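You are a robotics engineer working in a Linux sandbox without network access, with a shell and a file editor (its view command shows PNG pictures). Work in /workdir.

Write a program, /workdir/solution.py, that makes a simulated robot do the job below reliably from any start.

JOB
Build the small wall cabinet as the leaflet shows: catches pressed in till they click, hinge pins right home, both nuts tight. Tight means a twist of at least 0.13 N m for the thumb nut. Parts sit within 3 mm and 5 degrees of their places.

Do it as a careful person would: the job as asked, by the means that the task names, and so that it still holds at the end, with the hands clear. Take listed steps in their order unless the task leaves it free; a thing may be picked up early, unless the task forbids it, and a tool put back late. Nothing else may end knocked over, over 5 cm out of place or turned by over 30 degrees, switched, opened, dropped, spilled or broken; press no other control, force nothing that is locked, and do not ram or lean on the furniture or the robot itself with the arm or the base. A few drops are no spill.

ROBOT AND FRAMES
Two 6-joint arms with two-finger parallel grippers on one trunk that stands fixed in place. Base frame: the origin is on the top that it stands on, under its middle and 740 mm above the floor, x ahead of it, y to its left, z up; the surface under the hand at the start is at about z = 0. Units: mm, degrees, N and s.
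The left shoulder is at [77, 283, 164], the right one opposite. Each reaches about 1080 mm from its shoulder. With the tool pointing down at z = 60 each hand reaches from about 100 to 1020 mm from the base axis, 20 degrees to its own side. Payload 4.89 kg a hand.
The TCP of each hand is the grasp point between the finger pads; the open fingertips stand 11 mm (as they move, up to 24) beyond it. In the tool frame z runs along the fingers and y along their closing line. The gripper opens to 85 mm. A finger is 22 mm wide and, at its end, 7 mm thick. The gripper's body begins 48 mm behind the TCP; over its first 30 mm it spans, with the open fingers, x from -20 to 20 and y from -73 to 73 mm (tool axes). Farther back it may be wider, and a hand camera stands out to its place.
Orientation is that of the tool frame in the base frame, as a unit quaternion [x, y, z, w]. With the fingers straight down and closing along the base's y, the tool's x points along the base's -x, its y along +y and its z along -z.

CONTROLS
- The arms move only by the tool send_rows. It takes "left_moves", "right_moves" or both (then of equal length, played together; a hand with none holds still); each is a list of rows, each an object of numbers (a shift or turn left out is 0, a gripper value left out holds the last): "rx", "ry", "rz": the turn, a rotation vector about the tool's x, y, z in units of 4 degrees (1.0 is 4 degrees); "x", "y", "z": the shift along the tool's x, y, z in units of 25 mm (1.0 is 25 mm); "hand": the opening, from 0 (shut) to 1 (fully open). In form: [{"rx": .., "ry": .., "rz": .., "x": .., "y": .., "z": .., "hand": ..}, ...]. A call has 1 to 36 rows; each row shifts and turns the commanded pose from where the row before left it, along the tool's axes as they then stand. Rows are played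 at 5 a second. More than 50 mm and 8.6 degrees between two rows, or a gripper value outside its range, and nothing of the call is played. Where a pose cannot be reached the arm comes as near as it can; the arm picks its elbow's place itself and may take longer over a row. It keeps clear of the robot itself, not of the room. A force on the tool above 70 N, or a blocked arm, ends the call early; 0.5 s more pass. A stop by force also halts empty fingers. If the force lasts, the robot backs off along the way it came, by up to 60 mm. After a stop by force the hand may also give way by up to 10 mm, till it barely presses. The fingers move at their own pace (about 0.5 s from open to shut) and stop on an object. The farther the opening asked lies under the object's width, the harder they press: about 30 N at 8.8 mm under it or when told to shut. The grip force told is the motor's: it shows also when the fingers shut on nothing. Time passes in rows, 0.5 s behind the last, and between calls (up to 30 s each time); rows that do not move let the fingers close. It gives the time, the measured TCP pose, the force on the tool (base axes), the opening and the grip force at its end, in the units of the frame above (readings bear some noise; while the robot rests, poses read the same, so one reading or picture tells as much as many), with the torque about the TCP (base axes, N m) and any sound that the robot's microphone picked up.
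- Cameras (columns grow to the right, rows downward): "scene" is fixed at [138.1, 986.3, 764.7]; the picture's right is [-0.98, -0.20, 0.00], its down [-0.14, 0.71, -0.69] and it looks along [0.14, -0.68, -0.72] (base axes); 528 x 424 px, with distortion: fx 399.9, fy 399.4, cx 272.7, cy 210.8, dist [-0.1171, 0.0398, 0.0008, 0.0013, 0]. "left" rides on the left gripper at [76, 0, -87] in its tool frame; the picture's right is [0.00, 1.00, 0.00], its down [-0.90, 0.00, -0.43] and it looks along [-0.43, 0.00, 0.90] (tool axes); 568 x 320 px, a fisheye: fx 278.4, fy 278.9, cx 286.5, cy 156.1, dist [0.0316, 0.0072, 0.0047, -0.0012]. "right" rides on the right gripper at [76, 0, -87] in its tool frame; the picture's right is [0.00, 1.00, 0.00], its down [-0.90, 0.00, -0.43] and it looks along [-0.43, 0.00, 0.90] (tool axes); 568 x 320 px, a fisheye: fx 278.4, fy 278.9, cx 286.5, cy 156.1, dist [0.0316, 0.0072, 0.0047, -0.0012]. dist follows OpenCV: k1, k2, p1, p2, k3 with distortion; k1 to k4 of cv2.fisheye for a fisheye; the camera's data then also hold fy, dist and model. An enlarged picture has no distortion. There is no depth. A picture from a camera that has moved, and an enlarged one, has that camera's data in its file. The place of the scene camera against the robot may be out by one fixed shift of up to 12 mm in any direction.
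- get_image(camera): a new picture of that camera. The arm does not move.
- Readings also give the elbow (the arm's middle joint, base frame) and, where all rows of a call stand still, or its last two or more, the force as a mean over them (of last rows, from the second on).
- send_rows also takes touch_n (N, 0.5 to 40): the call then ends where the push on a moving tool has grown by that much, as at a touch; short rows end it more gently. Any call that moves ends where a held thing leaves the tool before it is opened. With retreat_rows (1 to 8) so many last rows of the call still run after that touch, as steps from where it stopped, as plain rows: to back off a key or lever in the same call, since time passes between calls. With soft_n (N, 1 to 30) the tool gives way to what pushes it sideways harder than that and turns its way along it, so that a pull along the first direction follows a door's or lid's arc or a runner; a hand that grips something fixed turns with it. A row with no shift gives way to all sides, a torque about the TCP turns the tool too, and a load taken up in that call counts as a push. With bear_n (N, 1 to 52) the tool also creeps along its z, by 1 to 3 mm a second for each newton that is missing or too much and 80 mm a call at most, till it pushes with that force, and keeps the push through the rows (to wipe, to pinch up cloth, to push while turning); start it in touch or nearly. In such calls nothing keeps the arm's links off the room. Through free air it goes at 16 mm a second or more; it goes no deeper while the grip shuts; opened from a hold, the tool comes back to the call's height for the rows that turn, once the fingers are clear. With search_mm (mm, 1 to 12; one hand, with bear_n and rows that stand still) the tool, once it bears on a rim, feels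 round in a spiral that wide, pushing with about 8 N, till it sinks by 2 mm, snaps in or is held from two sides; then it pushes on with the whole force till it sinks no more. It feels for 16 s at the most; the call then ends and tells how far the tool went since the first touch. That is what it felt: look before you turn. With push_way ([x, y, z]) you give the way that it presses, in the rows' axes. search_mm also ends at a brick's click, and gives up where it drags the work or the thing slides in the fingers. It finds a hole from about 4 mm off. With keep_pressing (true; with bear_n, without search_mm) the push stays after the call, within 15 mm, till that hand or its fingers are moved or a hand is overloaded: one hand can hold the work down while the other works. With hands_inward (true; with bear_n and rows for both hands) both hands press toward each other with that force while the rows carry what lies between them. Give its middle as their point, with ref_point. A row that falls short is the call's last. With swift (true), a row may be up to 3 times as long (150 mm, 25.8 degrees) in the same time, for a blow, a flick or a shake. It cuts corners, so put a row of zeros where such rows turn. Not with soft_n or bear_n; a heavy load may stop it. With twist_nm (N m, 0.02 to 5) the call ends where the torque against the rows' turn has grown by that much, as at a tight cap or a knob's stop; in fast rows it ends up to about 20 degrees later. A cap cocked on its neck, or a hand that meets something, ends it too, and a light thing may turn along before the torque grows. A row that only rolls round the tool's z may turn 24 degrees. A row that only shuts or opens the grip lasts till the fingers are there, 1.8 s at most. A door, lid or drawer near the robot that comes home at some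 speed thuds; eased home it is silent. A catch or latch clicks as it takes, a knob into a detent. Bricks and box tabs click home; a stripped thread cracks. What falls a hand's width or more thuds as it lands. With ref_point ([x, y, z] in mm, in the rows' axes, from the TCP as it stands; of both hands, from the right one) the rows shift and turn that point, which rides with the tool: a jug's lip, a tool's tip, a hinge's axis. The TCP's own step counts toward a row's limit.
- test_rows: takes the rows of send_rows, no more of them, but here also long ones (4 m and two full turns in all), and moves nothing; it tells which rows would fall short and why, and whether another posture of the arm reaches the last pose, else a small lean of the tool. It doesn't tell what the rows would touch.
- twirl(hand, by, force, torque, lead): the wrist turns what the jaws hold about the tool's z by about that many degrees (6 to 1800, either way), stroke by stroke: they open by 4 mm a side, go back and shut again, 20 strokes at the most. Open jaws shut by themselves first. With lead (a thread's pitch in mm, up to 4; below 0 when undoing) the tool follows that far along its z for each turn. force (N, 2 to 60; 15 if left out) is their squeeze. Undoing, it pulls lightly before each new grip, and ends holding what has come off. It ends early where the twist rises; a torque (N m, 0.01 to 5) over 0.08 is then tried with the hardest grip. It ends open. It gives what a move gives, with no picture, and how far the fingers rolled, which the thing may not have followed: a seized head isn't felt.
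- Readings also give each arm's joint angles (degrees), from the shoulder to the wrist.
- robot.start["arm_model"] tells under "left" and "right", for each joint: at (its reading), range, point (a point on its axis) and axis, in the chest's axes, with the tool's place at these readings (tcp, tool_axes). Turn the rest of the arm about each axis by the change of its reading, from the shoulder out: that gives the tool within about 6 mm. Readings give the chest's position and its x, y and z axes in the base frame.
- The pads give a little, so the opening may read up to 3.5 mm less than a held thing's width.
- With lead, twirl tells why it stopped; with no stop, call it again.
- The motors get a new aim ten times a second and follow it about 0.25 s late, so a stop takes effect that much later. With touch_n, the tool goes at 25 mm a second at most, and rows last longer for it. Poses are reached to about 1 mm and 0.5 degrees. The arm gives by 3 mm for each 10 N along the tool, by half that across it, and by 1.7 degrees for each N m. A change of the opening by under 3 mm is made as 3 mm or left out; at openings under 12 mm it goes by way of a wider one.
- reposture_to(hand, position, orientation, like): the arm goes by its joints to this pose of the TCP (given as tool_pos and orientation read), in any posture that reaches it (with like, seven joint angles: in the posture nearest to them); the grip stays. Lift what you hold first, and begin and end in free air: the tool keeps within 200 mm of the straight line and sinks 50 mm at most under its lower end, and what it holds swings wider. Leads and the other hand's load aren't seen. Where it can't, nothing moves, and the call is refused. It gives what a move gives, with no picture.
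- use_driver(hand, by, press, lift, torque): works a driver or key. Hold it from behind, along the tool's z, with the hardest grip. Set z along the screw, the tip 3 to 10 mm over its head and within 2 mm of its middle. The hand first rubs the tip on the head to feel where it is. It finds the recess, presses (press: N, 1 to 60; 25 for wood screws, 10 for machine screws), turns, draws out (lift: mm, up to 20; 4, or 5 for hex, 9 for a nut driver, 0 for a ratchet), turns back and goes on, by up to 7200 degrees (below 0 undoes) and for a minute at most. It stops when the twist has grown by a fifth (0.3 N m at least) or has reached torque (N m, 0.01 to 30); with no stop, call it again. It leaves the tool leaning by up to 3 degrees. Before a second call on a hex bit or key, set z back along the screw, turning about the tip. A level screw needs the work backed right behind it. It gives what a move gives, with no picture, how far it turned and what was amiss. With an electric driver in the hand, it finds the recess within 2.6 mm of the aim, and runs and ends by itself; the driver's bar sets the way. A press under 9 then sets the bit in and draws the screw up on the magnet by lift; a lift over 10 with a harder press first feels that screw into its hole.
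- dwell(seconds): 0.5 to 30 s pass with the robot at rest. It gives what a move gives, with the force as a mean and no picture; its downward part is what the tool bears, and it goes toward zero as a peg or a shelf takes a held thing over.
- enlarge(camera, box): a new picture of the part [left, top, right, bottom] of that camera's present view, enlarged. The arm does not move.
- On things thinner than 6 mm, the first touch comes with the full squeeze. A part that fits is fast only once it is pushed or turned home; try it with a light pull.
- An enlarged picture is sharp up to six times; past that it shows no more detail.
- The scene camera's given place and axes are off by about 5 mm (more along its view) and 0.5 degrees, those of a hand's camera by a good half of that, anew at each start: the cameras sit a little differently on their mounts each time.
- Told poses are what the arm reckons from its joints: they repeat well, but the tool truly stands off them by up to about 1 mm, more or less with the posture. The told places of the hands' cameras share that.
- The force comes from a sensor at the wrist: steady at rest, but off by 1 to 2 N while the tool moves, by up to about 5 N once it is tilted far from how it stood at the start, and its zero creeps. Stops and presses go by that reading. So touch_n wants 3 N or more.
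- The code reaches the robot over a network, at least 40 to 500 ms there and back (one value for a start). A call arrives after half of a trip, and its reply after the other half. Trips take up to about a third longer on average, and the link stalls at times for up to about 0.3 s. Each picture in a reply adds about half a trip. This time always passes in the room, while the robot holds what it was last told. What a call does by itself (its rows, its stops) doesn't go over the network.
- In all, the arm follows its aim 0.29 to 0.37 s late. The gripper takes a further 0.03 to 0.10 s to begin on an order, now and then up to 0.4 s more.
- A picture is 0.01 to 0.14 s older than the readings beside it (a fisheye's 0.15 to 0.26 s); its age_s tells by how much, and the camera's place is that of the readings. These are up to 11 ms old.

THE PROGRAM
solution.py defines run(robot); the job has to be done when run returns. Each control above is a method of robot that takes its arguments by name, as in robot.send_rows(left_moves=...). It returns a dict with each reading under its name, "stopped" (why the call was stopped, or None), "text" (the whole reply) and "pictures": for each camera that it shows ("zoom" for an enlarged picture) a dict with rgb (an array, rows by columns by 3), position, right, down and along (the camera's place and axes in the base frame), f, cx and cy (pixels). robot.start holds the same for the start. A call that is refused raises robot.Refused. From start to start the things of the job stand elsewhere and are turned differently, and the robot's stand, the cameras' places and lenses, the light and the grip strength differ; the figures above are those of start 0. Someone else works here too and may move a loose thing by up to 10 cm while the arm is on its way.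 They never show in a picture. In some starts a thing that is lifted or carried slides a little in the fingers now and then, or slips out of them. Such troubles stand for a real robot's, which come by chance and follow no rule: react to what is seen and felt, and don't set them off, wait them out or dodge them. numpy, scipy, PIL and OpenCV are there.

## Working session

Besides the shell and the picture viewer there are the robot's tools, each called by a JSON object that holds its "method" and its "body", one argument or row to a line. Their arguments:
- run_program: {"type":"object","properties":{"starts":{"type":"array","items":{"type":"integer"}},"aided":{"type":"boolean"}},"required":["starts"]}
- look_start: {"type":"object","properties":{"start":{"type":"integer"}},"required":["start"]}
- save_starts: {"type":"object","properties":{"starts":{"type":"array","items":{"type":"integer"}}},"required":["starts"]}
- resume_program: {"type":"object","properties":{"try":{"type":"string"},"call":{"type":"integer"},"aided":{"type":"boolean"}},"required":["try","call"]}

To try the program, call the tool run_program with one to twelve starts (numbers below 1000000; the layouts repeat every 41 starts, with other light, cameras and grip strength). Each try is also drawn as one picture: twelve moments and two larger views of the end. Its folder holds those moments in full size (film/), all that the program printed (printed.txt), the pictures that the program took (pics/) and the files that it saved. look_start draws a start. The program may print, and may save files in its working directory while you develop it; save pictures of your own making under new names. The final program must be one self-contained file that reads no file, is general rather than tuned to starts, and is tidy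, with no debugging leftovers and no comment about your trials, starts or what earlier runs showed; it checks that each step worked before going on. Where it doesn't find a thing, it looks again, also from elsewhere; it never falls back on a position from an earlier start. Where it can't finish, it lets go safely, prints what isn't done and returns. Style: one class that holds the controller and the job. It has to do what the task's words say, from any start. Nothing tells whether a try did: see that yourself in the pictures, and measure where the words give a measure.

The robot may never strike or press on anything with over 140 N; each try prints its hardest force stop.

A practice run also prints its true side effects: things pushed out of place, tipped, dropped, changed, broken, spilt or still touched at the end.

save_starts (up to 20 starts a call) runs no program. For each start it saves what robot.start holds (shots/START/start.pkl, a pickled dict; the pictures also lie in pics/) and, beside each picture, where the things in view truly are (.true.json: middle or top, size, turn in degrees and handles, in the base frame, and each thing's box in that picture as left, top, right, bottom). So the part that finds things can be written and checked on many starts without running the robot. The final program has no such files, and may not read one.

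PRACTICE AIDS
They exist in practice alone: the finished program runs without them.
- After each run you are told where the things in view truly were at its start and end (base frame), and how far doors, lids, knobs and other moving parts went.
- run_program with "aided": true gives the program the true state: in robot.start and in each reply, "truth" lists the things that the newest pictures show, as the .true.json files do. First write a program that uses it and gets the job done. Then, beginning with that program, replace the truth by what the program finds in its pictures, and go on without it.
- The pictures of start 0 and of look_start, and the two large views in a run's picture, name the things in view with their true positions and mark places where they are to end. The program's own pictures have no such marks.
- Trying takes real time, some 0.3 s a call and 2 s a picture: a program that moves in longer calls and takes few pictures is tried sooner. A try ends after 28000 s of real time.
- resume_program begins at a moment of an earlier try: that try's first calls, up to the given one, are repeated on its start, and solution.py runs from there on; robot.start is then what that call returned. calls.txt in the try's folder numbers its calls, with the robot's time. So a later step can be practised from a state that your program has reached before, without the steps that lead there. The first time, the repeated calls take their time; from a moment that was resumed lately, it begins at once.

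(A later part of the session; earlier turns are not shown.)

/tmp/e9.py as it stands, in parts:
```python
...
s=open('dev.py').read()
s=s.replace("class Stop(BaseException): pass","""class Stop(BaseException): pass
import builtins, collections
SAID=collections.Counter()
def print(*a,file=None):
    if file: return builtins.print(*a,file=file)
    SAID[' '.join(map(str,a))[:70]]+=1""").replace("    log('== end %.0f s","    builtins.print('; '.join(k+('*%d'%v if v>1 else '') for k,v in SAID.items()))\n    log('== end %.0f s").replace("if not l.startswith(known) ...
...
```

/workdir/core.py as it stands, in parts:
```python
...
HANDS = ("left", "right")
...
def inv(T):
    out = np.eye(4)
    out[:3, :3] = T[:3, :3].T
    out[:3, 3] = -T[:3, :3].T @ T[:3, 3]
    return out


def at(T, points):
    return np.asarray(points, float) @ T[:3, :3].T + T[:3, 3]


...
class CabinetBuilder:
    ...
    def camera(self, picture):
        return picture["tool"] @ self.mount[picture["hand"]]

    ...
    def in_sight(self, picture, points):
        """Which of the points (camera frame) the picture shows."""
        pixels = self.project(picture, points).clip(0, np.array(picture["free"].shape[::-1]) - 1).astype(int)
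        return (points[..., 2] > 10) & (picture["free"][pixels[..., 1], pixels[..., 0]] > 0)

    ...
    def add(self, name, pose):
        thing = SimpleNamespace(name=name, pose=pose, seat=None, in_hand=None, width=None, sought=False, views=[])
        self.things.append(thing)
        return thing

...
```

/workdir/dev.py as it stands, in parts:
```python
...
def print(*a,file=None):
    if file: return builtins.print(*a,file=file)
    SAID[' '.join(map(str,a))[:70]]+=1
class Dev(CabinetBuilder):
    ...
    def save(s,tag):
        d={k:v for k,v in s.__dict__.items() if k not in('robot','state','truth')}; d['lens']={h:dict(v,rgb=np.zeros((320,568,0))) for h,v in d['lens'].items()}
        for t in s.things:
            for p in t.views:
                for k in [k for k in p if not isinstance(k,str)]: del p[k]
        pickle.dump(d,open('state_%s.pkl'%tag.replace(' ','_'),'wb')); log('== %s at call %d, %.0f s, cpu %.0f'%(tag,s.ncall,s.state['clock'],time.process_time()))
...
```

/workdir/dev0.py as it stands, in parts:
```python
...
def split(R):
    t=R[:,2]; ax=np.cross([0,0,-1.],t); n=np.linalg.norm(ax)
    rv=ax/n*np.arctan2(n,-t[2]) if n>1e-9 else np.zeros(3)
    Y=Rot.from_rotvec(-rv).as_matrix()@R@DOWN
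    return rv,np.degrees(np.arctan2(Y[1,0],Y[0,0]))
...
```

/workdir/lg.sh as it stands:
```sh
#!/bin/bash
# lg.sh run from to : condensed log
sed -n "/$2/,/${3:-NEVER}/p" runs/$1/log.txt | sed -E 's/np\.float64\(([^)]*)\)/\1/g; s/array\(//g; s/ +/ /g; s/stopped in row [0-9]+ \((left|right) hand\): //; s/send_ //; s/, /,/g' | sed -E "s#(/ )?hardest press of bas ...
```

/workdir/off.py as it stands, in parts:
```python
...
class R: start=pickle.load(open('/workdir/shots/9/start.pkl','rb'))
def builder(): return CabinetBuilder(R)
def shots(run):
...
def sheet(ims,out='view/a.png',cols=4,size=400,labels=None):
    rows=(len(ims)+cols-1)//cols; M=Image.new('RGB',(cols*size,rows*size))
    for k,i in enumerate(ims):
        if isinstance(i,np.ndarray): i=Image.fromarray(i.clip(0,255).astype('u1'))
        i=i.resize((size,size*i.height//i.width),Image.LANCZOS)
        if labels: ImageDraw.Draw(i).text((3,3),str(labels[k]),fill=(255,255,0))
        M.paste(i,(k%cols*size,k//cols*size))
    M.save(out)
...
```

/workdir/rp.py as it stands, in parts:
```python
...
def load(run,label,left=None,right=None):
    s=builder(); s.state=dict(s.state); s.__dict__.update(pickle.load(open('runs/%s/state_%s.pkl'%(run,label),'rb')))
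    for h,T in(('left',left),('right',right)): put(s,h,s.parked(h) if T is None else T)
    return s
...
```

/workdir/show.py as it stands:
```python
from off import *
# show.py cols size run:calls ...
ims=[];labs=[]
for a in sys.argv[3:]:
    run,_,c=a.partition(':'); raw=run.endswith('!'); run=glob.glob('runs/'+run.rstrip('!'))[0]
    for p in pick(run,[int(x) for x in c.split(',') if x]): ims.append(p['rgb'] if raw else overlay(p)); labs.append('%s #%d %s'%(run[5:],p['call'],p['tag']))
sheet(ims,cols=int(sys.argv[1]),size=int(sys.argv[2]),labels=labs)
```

```bash
cd /workdir; echo 306; W=230 ./lg.sh 034_start306 "== rail 2" | head -30; echo 303;  W=230 ./lg.sh 034_start303 "== nut 1" | grep -v "cabinet 0" | head -60
```

```text
306
== rail 2 at call 235,486 s,cpu 108
#237 pick rail right 885 lean 0 at [30. 0. 21.]
#238 rail examine [(3.7,0.72,[ 479.4,-262.5,22. ]),0.7,0.0)]
#243 grip 7.7 [-0.8 1. -0.1] [-0.33 -0.1 -0.03]
#248 cabinet 0.81 0.97 [410.7 114.71 -0.63] -91.47
 #252 519s r touch_n=5 [441.6,127.2,94.4] F [-0.4,0.7,1.6] T [-0.1,-0.04,0.02] w 7.7 | touch; 
#252 short -0.2
== rail 3 at call 255,523 s,cpu 110
#255 SETBACK rail 3 no hand can bring the rail
#255 SETBACK rail 3 no hand can bring the rail
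#255 SETBACK rail 3 no hand can bring the rail
#255 SETBACK rail 3 no hand can bring the rail
#255 SETBACK rail 3 no hand can bring the rail
#255 SETBACK rail 3 no hand can bring the rail
#255 SETBACK rail 3 no hand can bring the rail
#255 SETBACK rail 3 no hand can bring the rail
#255 SETBACK rail 3 no hand can bring the rail
#255 SETBACK rail 3 no hand can bring the rail
== clearing the left hand at call 256,554 s,cpu 311
== clearing the right hand at call 257,555 s,cpu 311
== end 563 s,cpu 311
303
== nut 1 at call 465,1049 s,cpu 220
#467 pick nut right 858 lean 0 at [-0. 0. 19.]
#468 nut examine [(3.3,0.89,[ 91.2,-29.9,8.6]),0.0,0.0)]
#473 grip 19.9 [-1.6 -0.5 1. ] [-0.04 0. -0.12]
#479 held nut 1.0 [ 0. 0.2 -0. ] [0. 0.]
 #483 1086s r touch_n=3.5 [524.9,-111.4,158.4] F [-0.8,-0.2,1.7] T [0.07,-0.17,0.01] w 19.9 | touch; 
#483 short 6.21 [ 0.06 -0.36 -6.21]
 #484 1089s r bear_n=4 [524.6,-110.7,156.0] F [0.5,-3.5,1.0] T [0.01,-0.25,-0.03] w 19.6 | right hand out of reach,approached as far as the arm can: row 9 (row 9: joint 6 at its end (1 is at the shoulder); short by 0.0 mm and 6.0 
#485 pull -0.5 [-1.15 -0.14 -8.31]
 #487 1096s r [524.4,-110.3,171.9] F [-0.3,0.1,-0.1] T [0.02,-0.1,0.01] w 19.6 | right hand out of reach,approached as far as the arm can: row 1 (row 1: joint 6 at its end (1 is at the shoulder); short by 1.0 mm and 8.0 degrees)
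#489 held nut 0.89 [ 0. -0. -2.3] [0. 0.]
 #493 1108s r touch_n=3.5 [524.3,-110.5,156.0] F [-0.9,-0.1,1.5] T [0.02,-0.14,0.02] w 19.6 | touch; 
#493 short 5.95 [ 0.21 0.04 -5.95]
 #494 1111s r bear_n=5 [524.1,-109.8,153.5] F [1.0,-2.4,1.3] T [0.06,-0.18,-0.17] w 19.3 | right hand out of reach,approached as far as the arm can: row 9 (row 9: joint 6 at its end (1 is at the shoulder); short by 0.0 mm and 5.0 
#495 pull -0.2 [-0.73 0.67 -7.65]
 #497 1116s r [523.4,-109.9,169.3] F [-1.3,0.4,0.4] T [-0.02,-0.22,-0.02] w 19.3 | right hand out of reach,approached as far as the arm can: row 1 (row 1: joint 6 at its end (1 is at the shoulder); short by 1.0 mm and 9.0 degrees)
#499 held nut 0.89 [-0. 0. -2.9] [0. 0.]
 #504 1130s r touch_n=3.5 [524.2,-110.1,153.3] F [-1.7,-0.9,1.8] T [0.12,-0.23,0.0] w 19.3 | touch; 
#504 short 6.18 [-0.02 -0.36 -6.18]
 #505 1132s r bear_n=6 [523.8,-110.0,149.6] F [-1.3,-2.3,3.5] T [0.02,-0.2,-0.21] w 19.6 | right hand out of reach,approached as far as the arm can: row 9 (row 9: joint 6 at its end (1 is at the shoulder); short by 0.0 mm and 6.0 
#506 pull 0.9 [-0.06 0.14 -6.78]
 #508 1138s r [522.9,-108.9,166.1] F [-0.7,0.6,0.4] T [-0.03,-0.13,-0.02] w 19.6 | right hand out of reach,approached as far as the arm can: row 1 (row 1: joint 6 at its end (1 is at the shoulder); short by 1.0 mm and 8.0 degrees)
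#510 held nut 1.0 [ 0. 0. -3.3] [0. 0.]
 #521 1167s r touch_n=3.5 [129.9,-74.9,24.2] F [-0.6,0.2,1.7] T [-0.04,-0.14,0.03] w 19.6 | touch; 
 #522 1168s r touch_n=5 [129.9,-74.9,24.2] F [-0.5,0.6,1.8] T [-0.04,-0.15,0.03] w 19.6 | touch; 
 #523 1170s r touch_n=7 [129.9,-74.9,24.2] F [-0.2,0.6,2.0] T [-0.04,-0.08,0.04] w 19.6 | touch; 
#523 down 5.03
#525 SETBACK nut 1 the nut did not take the thread
#529 pick nut left 881 lean 0 at [-0. 0. 19.]
#530 nut examine [(0.4,0.89,[129.5,-74.9,8.6]),-45.0,0.0)]
#535 grip 19.6 [ 0.1 -0.1 -0.5] [ 0.3 -0.13 -0.19]
#541 held nut 1.0 [-0. 0. 0.1] [0. 0.]
 #545 1220s l touch_n=3.5 [524.3,-110.0,158.6] F [0.3,-0.5,-0.2] T [0.05,-0.02,-0.04] w 19.6 | touch; 
#545 short 6.24 [-0.06 -0.06 -6.24]
#547 pull 3.0 [ 0.04 -0.05 -4.14]
 #549 1301s twirl l by=1200 force=15 torque=0.17 lead=1.0 [524.0,-108.9,153.1] F [0.3,0.4,-0.4] T [-0.05,0.04,-0.05] w 30.0 | fingers rolled: 1060.0 / strokes: 7
 #550 1369s twirl l by=1200 force=15 torque=0.17 lead=1.0 [524.7,-109.5,149.9] F [0.3,0.6,-0.3] T [-0.06,0.02,-0.07] w 29.1 | fingers rolled: 858.0 / strokes: 7 / stopped: the twist at the wrist rose to the torque asked for
#550 end True [0.39 0.38 2.46]
== nut 2 at call 553,1374 s,cpu 227
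#596 dropped? lying nut 0.37 [539. 491. 18.] 94 lying nut 0.23 [333. 282. 41.] 94 lying nut 0.21 [453. 233. 100.] -84 lying nut 0.21 [453. 234. 100.] 95 nut 0.19 [339. -75. 30.] 0 lying nut 0.17 [337. 147. 38.] 93
#596 SETBACK nut 2 no nut was found
#639 dropped? lying nut 0.26 [316. -50. 63.] 94 lying nut 0.22 [333. 282. 41.] 94 nut 0.19 [339. -75. 29.] 0 lying nut 0.18 [336. 146. 39.] 93 lying nut 0.16 [338. -73. 35.] 94 nut 0.14 [577. -95. 40.] 0
#639 SETBACK nut 2 no nut was found
#682 dropped? lying nut 0.36 [545. 488. 7.] 94 lying nut 0.22 [333. 281. 41.] -85 lying nut 0.20 [453. 234. 100.] 94 lying nut 0.19 [453. 234. 100.] 95 lying nut 0.18 [336. 146. 40.] 93 nut 0.17 [338. -74. 34.] 0
#682 SETBACK nut 2 no nut was found
#725 dropped? lying nut 0.45 [497. 308. 16.] 1 nut 0.18 [338. -74. 32.] 0 lying nut 0.18 [337. 147. 39.] 94 lying nut 0.17 [491. 496. 43.] -85 lying nut 0.17 [338. -73. 35.] 94 lying nut 0.09 [447. 108. 119.] 95
#725 SETBACK nut 2 no nut was found
#768 dropped? lying nut 0.36 [541. 490. 13.] 93 lying nut 0.21 [333. 281. 42.] 95 nut 0.19 [338. -74. 32.] 0 nut 0.14 [576. -94. 40.] 0 lying nut 0.14 [342. -74. 26.] 94 lying nut 0.10 [330. 270. 54.] 94
#768 SETBACK nut 2 no nut was found
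#811 dropped? lying nut 0.37 [543. 489. 12.] 87 lying nut 0.21 [333. 282. 41.] 94 lying nut 0.20 [337. 146. 39.] 93 nut 0.18 [339. -74. 31.] 0 lying nut 0.17 [337. -73. 36.] 94 lying nut 0.09 [328. 122. 84.] 94
#811 SETBACK nut 2 no nut was found
#854 dropped? lying nut 0.60 [497. 307. 21.] 89 lying nut 0.34 [-69. -18. 12.] -11 lying nut 0.21 [336. 146. 40.] 93 lying nut 0.18 [453. 234. 99.] 95 nut 0.18 [338. -74. 32.] 0 lying nut 0.17 [452. 234. 100.] 95
#856 pick lying nut left 798 lean 50 at [18. 0. 15.]
#857 lying nut examine freely 0.23 [497.3 308.4 19.7] 93 1.0
#857 SETBACK nut 2 the lying nut was not where it had been seen
#900 dropped? lying nut 0.37 [542. 490. 13.] 94 lying nut 0.31 [497. 308. 16.] 1 nut 0.18 [338. -74. 34.] 0 lying nut 0.15 [338. -73. 35.] 94 lying nut 0.10 [331. 283. 40.] 94 lying nut 0.10 [330. 269. 54.] 94
#900 SETBACK nut 2 no nut was found
#943 dropped? lying nut 0.20 [336. 146. 39.] 93 nut 0.19 [339. -75. 29.] 0 lying nut 0.18 [452. 234. 99.] 95 nut 0.14 [576. -95. 40.] 0 lying nut 0.14 [338. -73. 35.] 94 lying nut 0.10 [330. 282. 41.] 94
#943 SETBACK nut 2 no nut was found
#986 dropped? lying nut 0.36 [544. 488. 6.] 86 nut 0.19 [339. -74. 30.] 0 lying nut 0.16 [338. -74. 35.] -85 lying nut 0.15 [492. 494. 36.] 95 nut 0.14 [577. -95. 41.] 0 lying nut 0.08 [328. 122. 83.] 96
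```

```bash
cd /workdir && echo 295; W=230 ./lg.sh 034_start295 "== divider" "== rail 1" | head -90; grep -h " stock " runs/034_start303/log.txt | head -2; grep -h " stock " runs/034_start306/log.txt | head -2
```

```text
295
== divider at call 238,524 s,cpu 155
#244 cabinet 0.87 0.96 [432.58 9.54 -0.1 ] -98.41
#245 slots right [(-0.32,1.0),(-0.44,1.0)]
#254 true -0.44
#255 true -0.51
#256 true -0.51
#257 true 0.07
#264 cabinet 0.87 0.96 [432.6 9.23 -0.32] -98.41
#265 slots right [(-0.32,1.0),(0.45,1.0)]
#274 true 0.45
#275 true 0.05
#282 cabinet 0.87 0.92 [432.39 9.38 -0.22] -98.41
#283 slots right [(-0.34,1.0),(0.32,1.0)]
#285 pick divider right 888 lean 0 at [-0. 0. 31.]
#286 divider examine [(4.3,0.93,[ 361.9,-267.3,35. ]),178.2,0.0)]
#291 grip 6.1 [-0.4 0.4 0.5] [0.18 0.17 0.25]
#296 cabinet 0.82 0.97 [432.43 9.31 -0.32] -98.41
#302 rim 1.7 [ 0.71 -0.25 -77.79]
 #304 675s r touch_n=5 [432.7,9.8,112.6] F [0.4,0.3,0.3] T [0.05,0.04,0.01] w 6.1 | touch; 
#304 short 46.99 [ -0.52 -0.19 -46.99]
 #307 685s r touch_n=5 [433.1,9.1,112.6] F [0.1,0.5,0.2] T [-0.03,-0.04,0.0] w 6.1 | touch; 
#307 short 46.99 [ 0.12 -0.69 -46.99]
 #310 694s r touch_n=5 [432.9,9.4,112.7] F [0.2,0.8,0.4] T [-0.06,0.05,0.03] w 6.1 | touch; 
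#310 short 47.09 [ -0.15 -0.45 -47.09]
 #313 703s r touch_n=5 [433.2,8.9,112.5] F [0.2,0.7,0.1] T [-0.03,0.02,0.01] w 6.1 | touch; 
#313 short 46.89 [ 0.3 -0.82 -46.89]
 #316 713s r touch_n=5 [433.1,9.7,112.3] F [0.2,0.3,0.4] T [0.02,-0.01,0.01] w 6.1 | touch; 
#316 short 46.69 [ -0.48 -0.6 -46.69]
#317 SETBACK divider no way to put the divider down
#322 cabinet 0.88 1.0 [431.85 8.77 0.01] -98.4
#323 slots left [(0.3,1.0),(0.84,1.0)]
#330 true 0.84
#331 true -0.67
#332 true 0.02
#337 cabinet 0.88 1.0 [431.71 8. 0.17] -98.4
#338 slots left [(0.47,1.0),(0.24,1.0)]
#346 true 0.47
#347 true 0.37
#348 true 0.39
#349 true 0.39
#350 true 0.39
#351 true 0.19
#356 cabinet 0.89 0.98 [431.76 7.73 0.1 ] -98.35
#357 slots left [(0.13,1.0),(0.15,1.0)]
#362 cabinet 0.81 0.96 [432.55 8.09 -0.35] -98.43
#369 rim -0.5 [ 0.69 -0.24 -77.02]
 #370 817s r touch_n=5 [433.1,8.0,112.4] F [0.4,0.5,1.0] T [0.0,0.06,0.03] w 6.1 | touch; 
#370 short 46.82 [ 0.01 -0.56 -46.82]
 #373 827s r touch_n=5 [433.4,7.6,112.7] F [0.8,0.7,0.6] T [-0.05,0.05,-0.01] w 6.1 | touch; 
#373 short 47.12 [ 0.37 -0.92 -47.12]
 #376 836s r touch_n=5 [433.7,8.5,112.4] F [-0.4,0.8,1.1] T [-0.03,-0.02,-0.01] w 6.1 | touch; 
#376 short 46.82 [ -0.57 -1.08 -46.83]
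 #379 846s r touch_n=5 [433.6,8.1,112.3] F [0.5,1.0,0.3] T [0.0,0.08,0.03] w 6.1 | touch; 
#379 short 46.72 [ -0.16 -1.04 -46.72]
 #382 855s r touch_n=5 [433.3,8.2,112.4] F [0.6,0.4,0.4] T [-0.01,0.02,-0.01] w 6.1 | touch; 
#382 short 46.82 [ -0.21 -0.73 -46.82]
#383 SETBACK divider no way to put the divider down
#388 cabinet 0.88 1.0 [432.24 7.69 0.06] -98.41
#389 slots left [(0.76,1.0),(0.4,1.0)]
#397 true 0.76
#398 true 0.7
#399 true -0.1
#404 cabinet 0.89 0.97 [432.11 7.61 0.13] -98.43
#405 slots left [(0.08,1.0),(0.58,1.0)]
#412 true 0.58
#413 true 0.48
#414 true -0.31
#415 true -0.43
#416 true -0.43
#417 true -0.4
#418 true -0.3
#419 true -0.06
#424 cabinet 0.89 0.97 [432.26 7.51 0.11] -98.43
#425 slots left [(-0.03,1.0),(-0.14,1.0)]
#430 cabinet 0.81 0.96 [433.08 7.87 -0.2 ] -98.47
#434 rim -0.2 [ 0.48 -0.17 -76.88]
 #435 958s r touch_n=5 [433.8,7.9,112.3] F [0.8,0.8,0.1] T [-0.01,0.1,0.02] w 6.1 | touch; 
#435 short 46.58 [ -0.13 -0.71 -46.58]
 #438 968s r touch_n=5 [433.7,7.0,112.4] F [0.8,0.9,1.1] T [-0.06,0.09,0.0] w 6.1 | touch; 
#438 short 46.68 [ 0.78 -0.74 -46.68]
 #441 977s r touch_n=5 [433.9,7.5,112.3] F [1.2,0.7,0.7] T [-0.01,0.13,0.01] w 6.1 | touch; 
#441 short 46.58 [ 0.25 -0.86 -46.58]
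 #444 987s r touch_n=5 [434.3,7.7,112.3] F [0.2,0.3,0.9] T [0.01,0.05,-0.03] w 6.1 | touch; 
#444 short 46.58 [ -0. -1.23 -46.58]
 #447 996s r touch_n=5 [434.0,7.9,112.2] F [0.8,0.6,0.7] T [-0.04,0.06,-0.02] w 6.1 | touch; 
#447 short 46.48 [ -0.16 -0.9 -46.48]
#448 SETBACK divider no way to put the divider down
#453 cabinet 0.88 0.98 [432.75 7.7 0.21] -98.37
#454 slots left [(0.69,1.0),(0.34,1.0)]
#461 true 0.69
#46 stock [('cabinet', 436.0, -167.0, -86), ('leaflet', 587.0, -181.0, 2), ('door', 415.0, 233.0, -177), ('shelf', 335.0, -410.0, 178), ('shelf', 335.0, -445.0, 178), ('divider', 337.0, -375.0, 178), ('rail', 333.0, -549.0, 177), ('rail', 335.0, -479.0, 177), ('rail', 333.0, -515.0, 177), ('bar', 301.0, -634.0, 159), ('pin', 223.0, 44.0, -83), ('pin', 259.0, -276.0, 98), ('rack', 333.0, -481.0, 178), ('strip', 241.0, -116.0, -84), ('spacer', 117.0, 120.0, 0), ('spacer', 113.0, -171.0, 0), ('nut', 94.0, -31.0, 0), ('standing catch', 237.0, -99.0, 0), ('lying catch', 124.0, -126.0, 40)]
#596 stock [('cabinet', 438.0, -165.0, -86), ('leaflet', 587.0, -181.0, 2), ('rack', 333.0, -481.0, 178), ('strip', 241.0, -116.0, -84)]
#29 stock [('cabinet', 406.0, 110.0, -92), ('leaflet', 585.0, 110.0, 0), ('door', 467.0, 482.0, 172), ('shelf', 474.0, -159.0, 2), ('shelf', 476.0, -192.0, 0), ('divider', 474.0, -122.0, 2), ('rail', 476.0, -296.0, 0), ('rail', 476.0, -262.0, 0), ('rail', 480.0, -288.0, 0), ('bar', 298.0, -390.0, 177), ('pin', 216.0, -40.0, 90), ('pin', 211.0, 288.0, -90), ('rack', 477.0, -228.0, 2), ('strip', 213.0, 124.0, 91), ('spacer', 346.0, -80.0, 0), ('spacer', 74.0, -28.0, 0), ('nut', 144.0, 7.0, 0), ('nut', 161.0, 123.0, 0), ('standing catch', 215.0, 137.0, 0), ('lying catch', 132.0, 75.0, -100)]
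```

```bash
cd /workdir && ls shots | tr '\n' ' '; ls shots/16 shots/16/pics 2>/dev/null; python3 - <<'E'
import json,glob,pickle
for f in glob.glob('/workdir/shots/16/**/*.true.json',recursive=True):
    print(f,[(t['name'],t.get('centre') or t.get('middle')) for t in json.load(open(f)) if 'nut' in t['name']] if isinstance(json.load(open(f)),list) else json.load(open(f)).keys())
from off import *
S=set()
for f in glob.glob('runs/034_start303/p*.pkl'):
    p=pickle.load(open(f,'rb'))
    for t in p['truth']:
        if 'nut' in t['name']: S.add((t['name'],*t['centre']))
print(sorted(S))
E
python3 show.py 4 400 '034_start303!' 2>&1 | tail -1; python3 - <<'E'
from off import *
P=[p for p in shots('runs/034_start303') if p['call']<=46]
sheet([p['rgb'] for p in P],cols=4,size=420,labels=[p['call'] for p in P])
E
```

```text
0 1 10 11 12 13 14 15 16 17 18 19 2 20 21 22 23 24 25 26 27 28 29 3 4 5 6 7 8 9 shots/16:
pics
start.pkl

shots/16/pics:
000_left.json
000_left.png
000_left.true.json
000_right.json
000_right.png
000_right.true.json
000_scene.json
000_scene.png
000_scene.true.json
/workdir/shots/16/pics/000_scene.true.json dict_keys(['time_s', 'things'])
/workdir/shots/16/pics/000_right.true.json dict_keys(['time_s', 'things'])
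/workdir/shots/16/pics/000_left.true.json dict_keys(['time_s', 'things'])
[('thumb nut', 92.0, -30.0, 9.0), ('thumb nut', 130.0, -75.0, 9.0), ('thumb nut', 524.0, -111.0, 161.0), ('thumb nut', 524.0, -109.0, 156.0), ('thumb nut', 524.0, -109.0, 161.0), ('thumb nut', 525.0, -110.0, 155.0), ('thumb nut', 525.0, -109.0, 133.0)]
```

View /workdir/view/a.png

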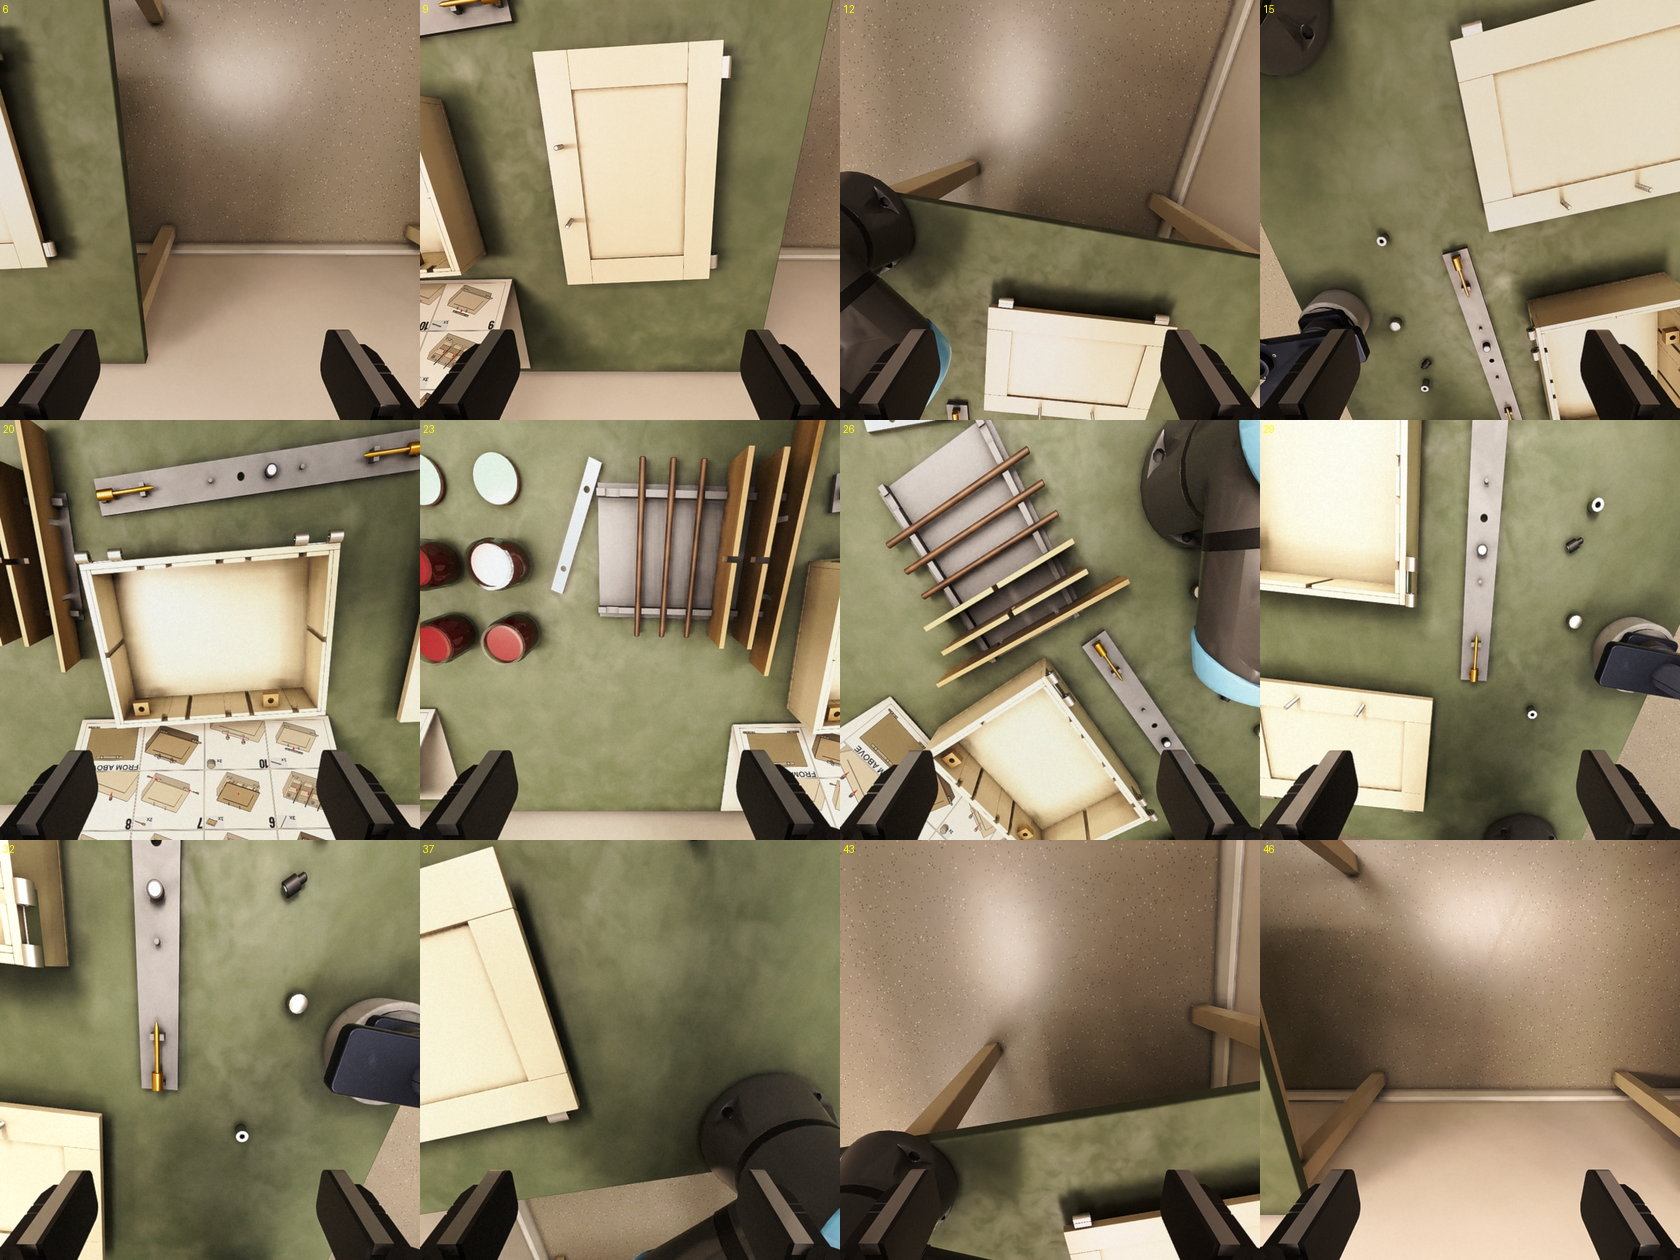

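```bash
cd /workdir && python3 - <<'E'
import json,glob,pickle
from off import *
for f in glob.glob('/workdir/shots/16/pics/*.true.json'):
    print(f[-20:],[(t['name'],t['centre']) for t in json.load(open(f))['things'] if 'nut' in t['name']])
L=pickle.load(open('layouts.pkl','rb')); print(type(L), list(L)[:3] if isinstance(L,dict) else L[0])
k=list(L)[0]; print(L[16] if 16 in L else '')
E
cat ksim.py | head -70
```

```text
/000_scene.true.json [('thumb nut', [92.0, -30.0, 9.0])]
/000_right.true.json [('thumb nut', [92.0, -30.0, 9.0])]
s/000_left.true.json [('thumb nut', [92.0, -30.0, 9.0])]
<class 'dict'> [0, 1, 2]
[{'name': 'small cabinet', 'centre': [431.0, -166.0, 46.0], 'size': [300.0, 234.0, 92.0], 'yaw': -86.0, 'tilt': 0, 'foot_top_z': [0.0, 92.0], 'box': [31, -65, 349, 186]}, {'name': 'slotted shelf', 'centre': [336.0, -408.0, 42.0], 'size': [204.0, 6.0, 72.0], 'yaw': -2.0, 'tilt': 0, 'foot_top_z': [6.0, 78.0], 'box': [-31, -96, 96, 108]}, {'name': 'slotted shelf', 'centre': [335.0, -443.0, 42.0], 'size': [204.0, 6.0, 72.0], 'yaw': -2.0, 'tilt': 0, 'foot_top_z': [6.0, 78.0], 'box': [-45, -88, 72, 110]}, {'name': 'long divider', 'centre': [338.0, -373.0, 35.0], 'size': [284.0, 6.0, 58.0], 'yaw': -2.0, 'tilt': 0, 'foot_top_z': [6.0, 64.0], 'box': [-21, -132, 138, 129]}, {'name': 'guard rail', 'centre': [334.0, -479.0, 22.0], 'size': [8.0, 8.0, 205.0], 'yaw': -92.0, 'tilt': 90, 'foot_top_z': [18.0, 26.0], 'box': [10, 19, 17, 26]}, {'name': 'guard rail', 'centre': [333.0, -514.0, 22.0], 'size': [8.0, 8.0, 205.0], 'yaw': -92.0, 'tilt': 90, 'foot_top_z': [18.0, 26.0], 'box': [-3, 20, 6, 29]}, {'name': 'guard rail', 'centre': [332.0, -549.0, 22.0], 'size': [8.0, 8.0, 205.0], 'yaw': -92.0, 'tilt': 90, 'foot_top_z': [18.0, 26.0], 'box': [-46, -55, 39, 104]}, {'name': 'small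 cabinet door', 'centre': [418.0, 239.0, 51.0], 'size': [300.0, 233.0, 54.0], 'yaw': -177.0, 'tilt': 0, 'foot_top_z': [24.0, 78.0], 'box': [398, -80, 599, 175]}, {'name': 'hinge pin', 'centre': [222.0, 45.0, 24.0], 'size': [12.0, 12.0, 71.0], 'yaw': 22.0, 'tilt': 90, 'foot_top_z': [18.0, 30.0], 'box': [354, -119, 419, -95]}, {'name': 'spacer', 'centre': [115.0, 121.0, 10.0], 'size': [14.0, 14.0, 20.0], 'yaw': -136.0, 'tilt': 0, 'foot_top_z': [0.0, 20.0], 'box': [424, -161, 446, -148]}, {'name': 'hinge pin', 'centre': [260.0, -274.0, 24.0], 'size': [12.0, 12.0, 71.0], 'yaw': 172.0, 'tilt': 90, 'foot_top_z': [18.0, 30.0], 'box': [88, -73, 143, -46]}, {'name': 'spacer', 'centre': [111.0, -169.0, 10.0], 'size': [14.0, 14.0, 20.0], 'yaw': -111.0, 'tilt': 0, 'foot_top_z': [0.0, 20.0], 'box': [197, -174, 212, -165]}, {'name': 'pull bar', 'centre': [303.0, -632.0, 4.0], 'size': [160.0, 16.0, 8.0], 'yaw': 157.0, 'tilt': 0, 'foot_top_z': [0.0, 8.0], 'box': [-42, -28, 0, 75]}, {'name': 'magnet catch', 'centre': [239.0, -97.0, 12.0], 'size': [14.0, 14.0, 21.0], 'yaw': -83.0, 'tilt': 0, 'foot_top_z': [2.0, 23.0], 'box': [254, -106, 268, -91]}, {'name': 'thumb nut', 'centre': [92.0, -30.0, 9.0], 'size': [20.0, 20.0, 17.0], 'yaw': -47.0, 'tilt': 0, 'foot_top_z': [0.0, 17.0]}, {'name': 'magnet catch', 'centre': [121.0, -124.0, 7.0], 'size': [14.0, 14.0, 21.0], 'yaw': -139.0, 'tilt': 90, 'foot_top_z': [0.0, 14.0], 'box': [230, -178, 251, -163]}]
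"""kinematic stand-in: checks only the planning (reach, ways, relays) on the seen layouts"""
from off import *
import time, io, contextlib
L=pickle.load(open('layouts.pkl','rb'))
class Rb:
    start=R.start
    class Refused(Exception): pass
class K(CabinetBuilder):
    def __init__(s,n):
        super().__init__(Rb); s.state=dict(s.state,stopped=None,text=''); s.out=[]; s.tests=0; s.bad=0; s.rows=0; s.n=n
        rng=np.random.default_rng(n); T=L[n]
        for t in T:
            k=t['name'].split()[-1]; c=np.array(t['centre']); y=t['yaw']
            if k=='cabinet': s.cabinet=s.add(k,frame((*c[:2],0),y)@shift(0,6.75,0))
            elif k=='door': s.add(k,frame((*c[:2],30),y)@shift(0,6.75,0))
            elif k in('shelf','divider','bar'): s.add(k,frame(c,y))
            elif k=='rail': s.add(k,frame(c,y+90))
            elif k in('nut','spacer'): s.add(k,frame((*c[:2],{'nut':8.5,'spacer':10}[k]+10*(c[2]>14))))
            elif k=='catch': s.add('lying catch',frame(c,y+180)) if c[2]<9 else s.add('standing catch',frame((*c[:2],12.5)))
            elif k=='leaflet': s.add(k,frame((c[0]-81,c[1],0)))
        P=[np.array(t['centre']) for t in T if t['name'].endswith('pin')] or [np.array([190.,y+s.cabinet.pose[1,3],24]) for y in (170,-152)]
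        for a,b in (P,P[::-1]): s.add('pin',frame(a,np.degrees(np.arctan2(*(b-a)[1::-1]))))
        if not s.loose('leaflet'): s.add('leaflet',frame((max(at(s.cabinet.pose,corners('cabinet'))[:,0].max()+20,540),s.cabinet.pose[1,3]+20,0)))
        s.add_fixtures([]); s.wall=max(700,s.loose('leaflet')[0].pose[0,3]+185)
        for k in('nut','spacer'):
            while s.missing(k):
                p=np.r_[rng.uniform((70,0),(330,450)),KINDS[k].heights[0]]
                if s.clearance(np.array([[*p,10]]))>15 and norm(p[:2]-(60,420))>100 and norm(p[:2])>120: s.add(k,frame(p))
        pts=np.array([(x,y,0.) for x in range(130,560,25) for y in range(-400,420,25)])
        s.bare_places=np.array([p for p in pts if s.clearance(np.array([[p[0],p[1],25,0]]))>30 and min(norm(p[:2]-(60,420)),norm(p[:2]-(60,-420)))>130])
        s.calibrated={'left','right'}
        for h,p,y in (('left',(260,400,380),-60),('right',(400,-170,300),0)): s.put(h,frame(p,y)@DOWN)
    def put(s,h,T): s.state[h+'_tool_pos']=T[:3,3].copy(); s.state[h+'_orientation']=Rotation.from_matrix(T[:3,:3]).as_quat()
    def judge(s,h,T,w):
        a=s.joints(h,T)
        if a is None: return 'joint'
        keep=s.held; s.held={k:None for k in HANDS}; bias=s.BIAS+5*np.sin(T[0,3]/17+T[1,3]/23+7*T[0,0]+5*T[2,1])
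        g=s.robot_gap(h,T,w); g0=s.robot_gap(h,T,w,shift(5000)) if g<bias else g; s.held=keep
        if g0<bias: return "the robot's body"
        if g<bias: return 'the other arm'
    BIAS=float(os.environ.get('BIAS',1))
    def call(s,name,**k):
        s.state=dict(s.state,stopped=None,text='heard: snap')
        if name=='twirl': s.state['text']=s.state['stopped']='the twist at the wrist rose to the torque asked for'
        if name not in('send_rows','test_rows'): return s.state
        h='left' if 'left_moves' in k else 'right'; T=s.pose(h); w=s.width(h); s.tests+=name=='test_rows'
        for r in k[h+'_moves']:
            T1=T@shift(*[25*r.get(a,0) for a in 'xyz'])@spin([4*r.get('r'+a,0) for a in 'xyz'])
            if 'hand' in r: w=r['hand']*85 or s.want
            if r and (name=='test_rows' or len(k[h+'_moves'])<8):
                why=s.judge(h,T1,w)
                if why:
                    if name=='test_rows': s.bad+=1; return dict(text='fall short '+why)
                    s.out.append('SHORT(%s)'%why); s.state['text']='out of reach'; break
            T=T1
        if name=='test_rows': return dict(text='every row is in reach')
        s.rows+=len(k[h+'_moves']); s.put(h,T); s.state[h+'_gripper_width']=w; return s.state
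    def take(s,hand,thing,grasp,width,turn): s.want=width; return super().take(hand,thing,grasp,width,turn)
    def lower(s,hand,goal,*a,**k): return super().lower(hand,goal,beyond=0)
    want=12.
    def settle(s,hand,goal,*a,**k): s.move(hand,goal)
    def true_up(s,*a): pass
    def slot_offsets(s): return []
    def sway(s,*a): pass
    def examine(s,*a): return True
    def shoot(s,*a): return None
    def find_cabinet(s,*a): return True
    def measure_held(s,*a): return True
    def fit(s,v,p,*a,**k): return p,1.
    def scan(s,pic,sh,o,p,*a): return [(1.,p)]
```

```bash
cd /workdir && cat > t.py <<'E'
from off import *
P=[p for p in shots('runs/034_start303') if p['call']<=46]; s=builder()
p=[q for q in P if q['call']==26][0]; C=s.camera(p); d=C[:3,:3]@np.r_[(np.array([483,233])-p['centre'])/p['f'],1]; print('speck',C[:3,3]+d*(8-C[2,3])/d[2])
xs,ys=np.meshgrid(np.arange(700,-100,-5.),np.arange(900,-900,-5.),indexing='ij'); pts=np.dstack([xs,ys,xs*0+8])
ims=[]
for Q in (P[:8],P):
    n=sum((s.in_sight(q,at(inv(s.camera(q)),pts))&(np.abs(pts[...,:2]-at(q['tool'],(-20,0,0))[:2]).max(-1)<330)).astype(int) for q in Q)
    im=Image.fromarray(np.dstack([np.clip(n*60+60*(n>0),0,255)]*3).astype('u1')).resize((1440,640),0); d=ImageDraw.Draw(im)
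    f=lambda x,y:((900-y)*.8,(700-x)*.8)
    for k,T in pickle.load(open('layouts.pkl','rb')).items():
        for t in T:
            if t['name'].split()[-1] in('nut','spacer','catch'): u,v=f(*t['centre'][:2]); d.ellipse([u-3,v-3,u+3,v+3],fill=(255,0,0))
            if t['name'].endswith('bar'): u,v=f(*t['centre'][:2]); d.ellipse([u-3,v-3,u+3,v+3],fill=(0,0,255))
    for x,y,r in ((60,420,75),(60,-420,75),(0,0,55)): u,v=f(x,y); d.ellipse([u-r*.8,v-r*.8,u+r*.8,v+r*.8],outline=(0,255,0))
    ims.append(im)
M=Image.new('RGB',(1440,1280)); M.paste(ims[0],(0,0)); M.paste(ims[1],(0,640)); M.resize((1080,960)).save('view/a.png')
E
python3 t.py
```

```text
speck [ 111.79 -299.9     8.  ]
```

View /workdir/view/a.png

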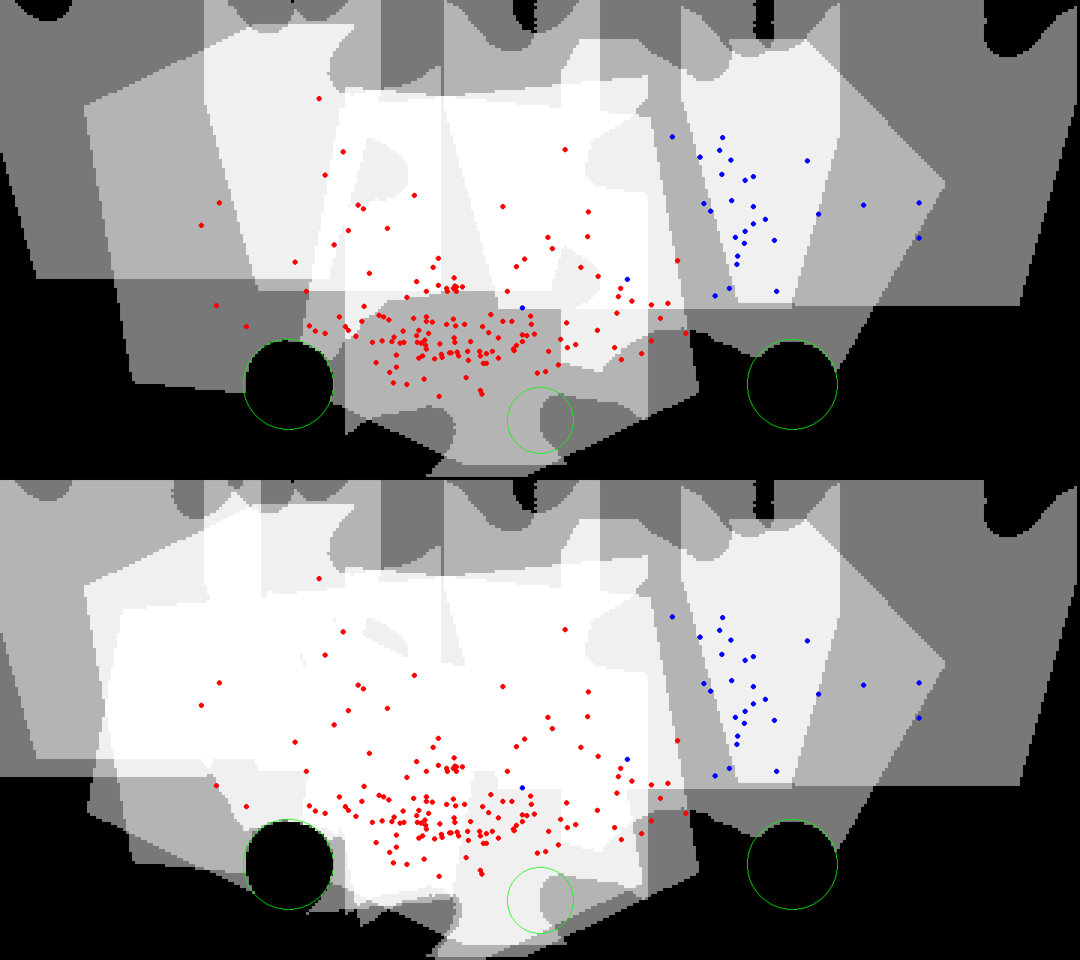

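```bash
cd /workdir && python3 - <<'E'
from off import *
for h in HANDS:
    m=R.start['arm_model'][h]; print(h,m.keys()); 
    print([ (j['at'],j['range'],j['axis']) for j in m['joints']][-2:], m['tool_axes'])
E
ls runs/034_start303 | grep -v "^p[0-9]\|^state"; sed -n '483,485p' runs/034_start303/calls.txt | cut -c1-300; grep -c "joint 6" runs/0[23]*/log.txt | grep -v ":0"; grep -h "twirl r" runs/0[23]*/log.txt | wc -l;  grep -h "twirl l" runs/0[23]*/log.txt | wc -l
```

```text
left dict_keys(['at', 'range', 'point', 'axis', 'slides', 'tcp', 'tool_axes'])
calls.txt
film
film.png
log.txt
pics
printed.txt
solution.py
483 1086.5 s send_rows
484 1089.3 s send_rows
485 1092.5 s send_rows
runs/025_start43/log.txt:1
runs/034_start303/log.txt:6
101
65Traceback (most recent call last):
  File "<stdin>", line 4, in <module>
KeyError: 'joints'
```

```bash
cd /workdir && W=200 ./lg.sh 034_start295 "^#46[0-9] " "== rail 1" | grep -v "true\|touch_n=5\|short 4[67]" | head -70; python3 show.py 4 400 '034_start295:283,296,357,362'
```

```text
#468 cabinet 0.89 0.97 [432.53 7.64 -0.03] -98.35
#469 slots left [(0.04,1.0),(0.4,1.0)]
#474 cabinet 0.81 0.97 [433.56 8.03 -0.45] -98.4
#478 rim 0.4 [ 1.02 0.34 -77.13]
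#492 SETBACK divider no way to put the divider down
#497 cabinet 0.87 0.98 [432.76 7.51 0.05] -98.35
#498 slots left [(0.22,1.0),(0.64,1.0)]
#511 cabinet 0.89 0.97 [433.05 7.5 0.13] -98.37
#512 slots left [(0.19,1.0),(-0.24,1.0)]
#517 cabinet 0.81 0.92 [433.82 7.98 -0.31] -98.37
#521 rim 0.1 [ 0.52 0.06 -76.49]
#522 short 50.59 [ 0.43 -0.55 -50.59]
#525 short 50.69 [ 0.55 -1.07 -50.69]
#528 short 50.79 [ 0.78 -0.9 -50.79]
#531 short 50.69 [ 0.61 -0.68 -50.69]
#534 short 50.59 [ 0.43 -0.55 -50.59]
#535 SETBACK divider no way to put the divider down
#540 cabinet 0.88 0.97 [433.23 7.42 0.03] -98.37
#541 slots left [(0.96,1.0),(0.54,1.0)]
#570 cabinet 0.89 1.0 [433.13 7.47 -0.03] -98.37
#571 slots left [(0.19,1.0),(-0.04,1.0)]
#576 cabinet 0.81 0.94 [434.06 8.02 -0.49] -98.4
 #580 1292s r touch_n=10 [434.3,7.1,155.3] F [0.9,0.5,0.6] T [-0.09,0.06,-0.01] w 6.1 | touch; 
#580 rim -1.5 [ 1.06 -0.37 -89.86]
#581 short 89.86 [ 1.07 -0.27 -89.86]
#582 SETBACK divider no way to put the divider down
 #584 1300s r [449.0,-716.8,340.6] F [0.7,0.6,-0.1] T [-0.09,0.13,-0.02] w 0.0 | heard: thud / the held thing left the tool; the commanded pose is now the measured one
#584 LOST divider [ 449. -716.8 340.6]
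#585 SETBACK divider the divider slipped out of the fingers
#590 cabinet 0.88 0.97 [433.09 7.57 -0.29] -98.37
#591 slots left [(0.13,1.0),(-0.11,1.0)]
#608 dropped? fallen divider 0.83 [ 533. -718. 53.] 156 fallen divider 0.83 [ 533. -718. 54.] 157 fallen divider 0.83 [ 533. -718. 54.] 157 fallen divider 0.83 [ 533. -718. 54.] 157 fallen divider 0.8
#610 pick fallen divider right 780 lean 56 at [75. 0. 33.]
#611 fallen divider examine freely 0.47 [ 532.9 -718.1 53.5] 157 84.5
#616 grip 6.3 [ 1.3 -1.6 2.6] [ 0.02 0.69 -0.18]
#623 cabinet 0.8 0.99 [433. 6.86 -0.31] -98.4
#627 rim 0.6 [ -0. 0.25 -76.86]
#628 short 3.06 [-0.28 0.7 -3.06]
#629 pressed 3.06
== rail 1 at call 632,1416 s,cpu 218
```

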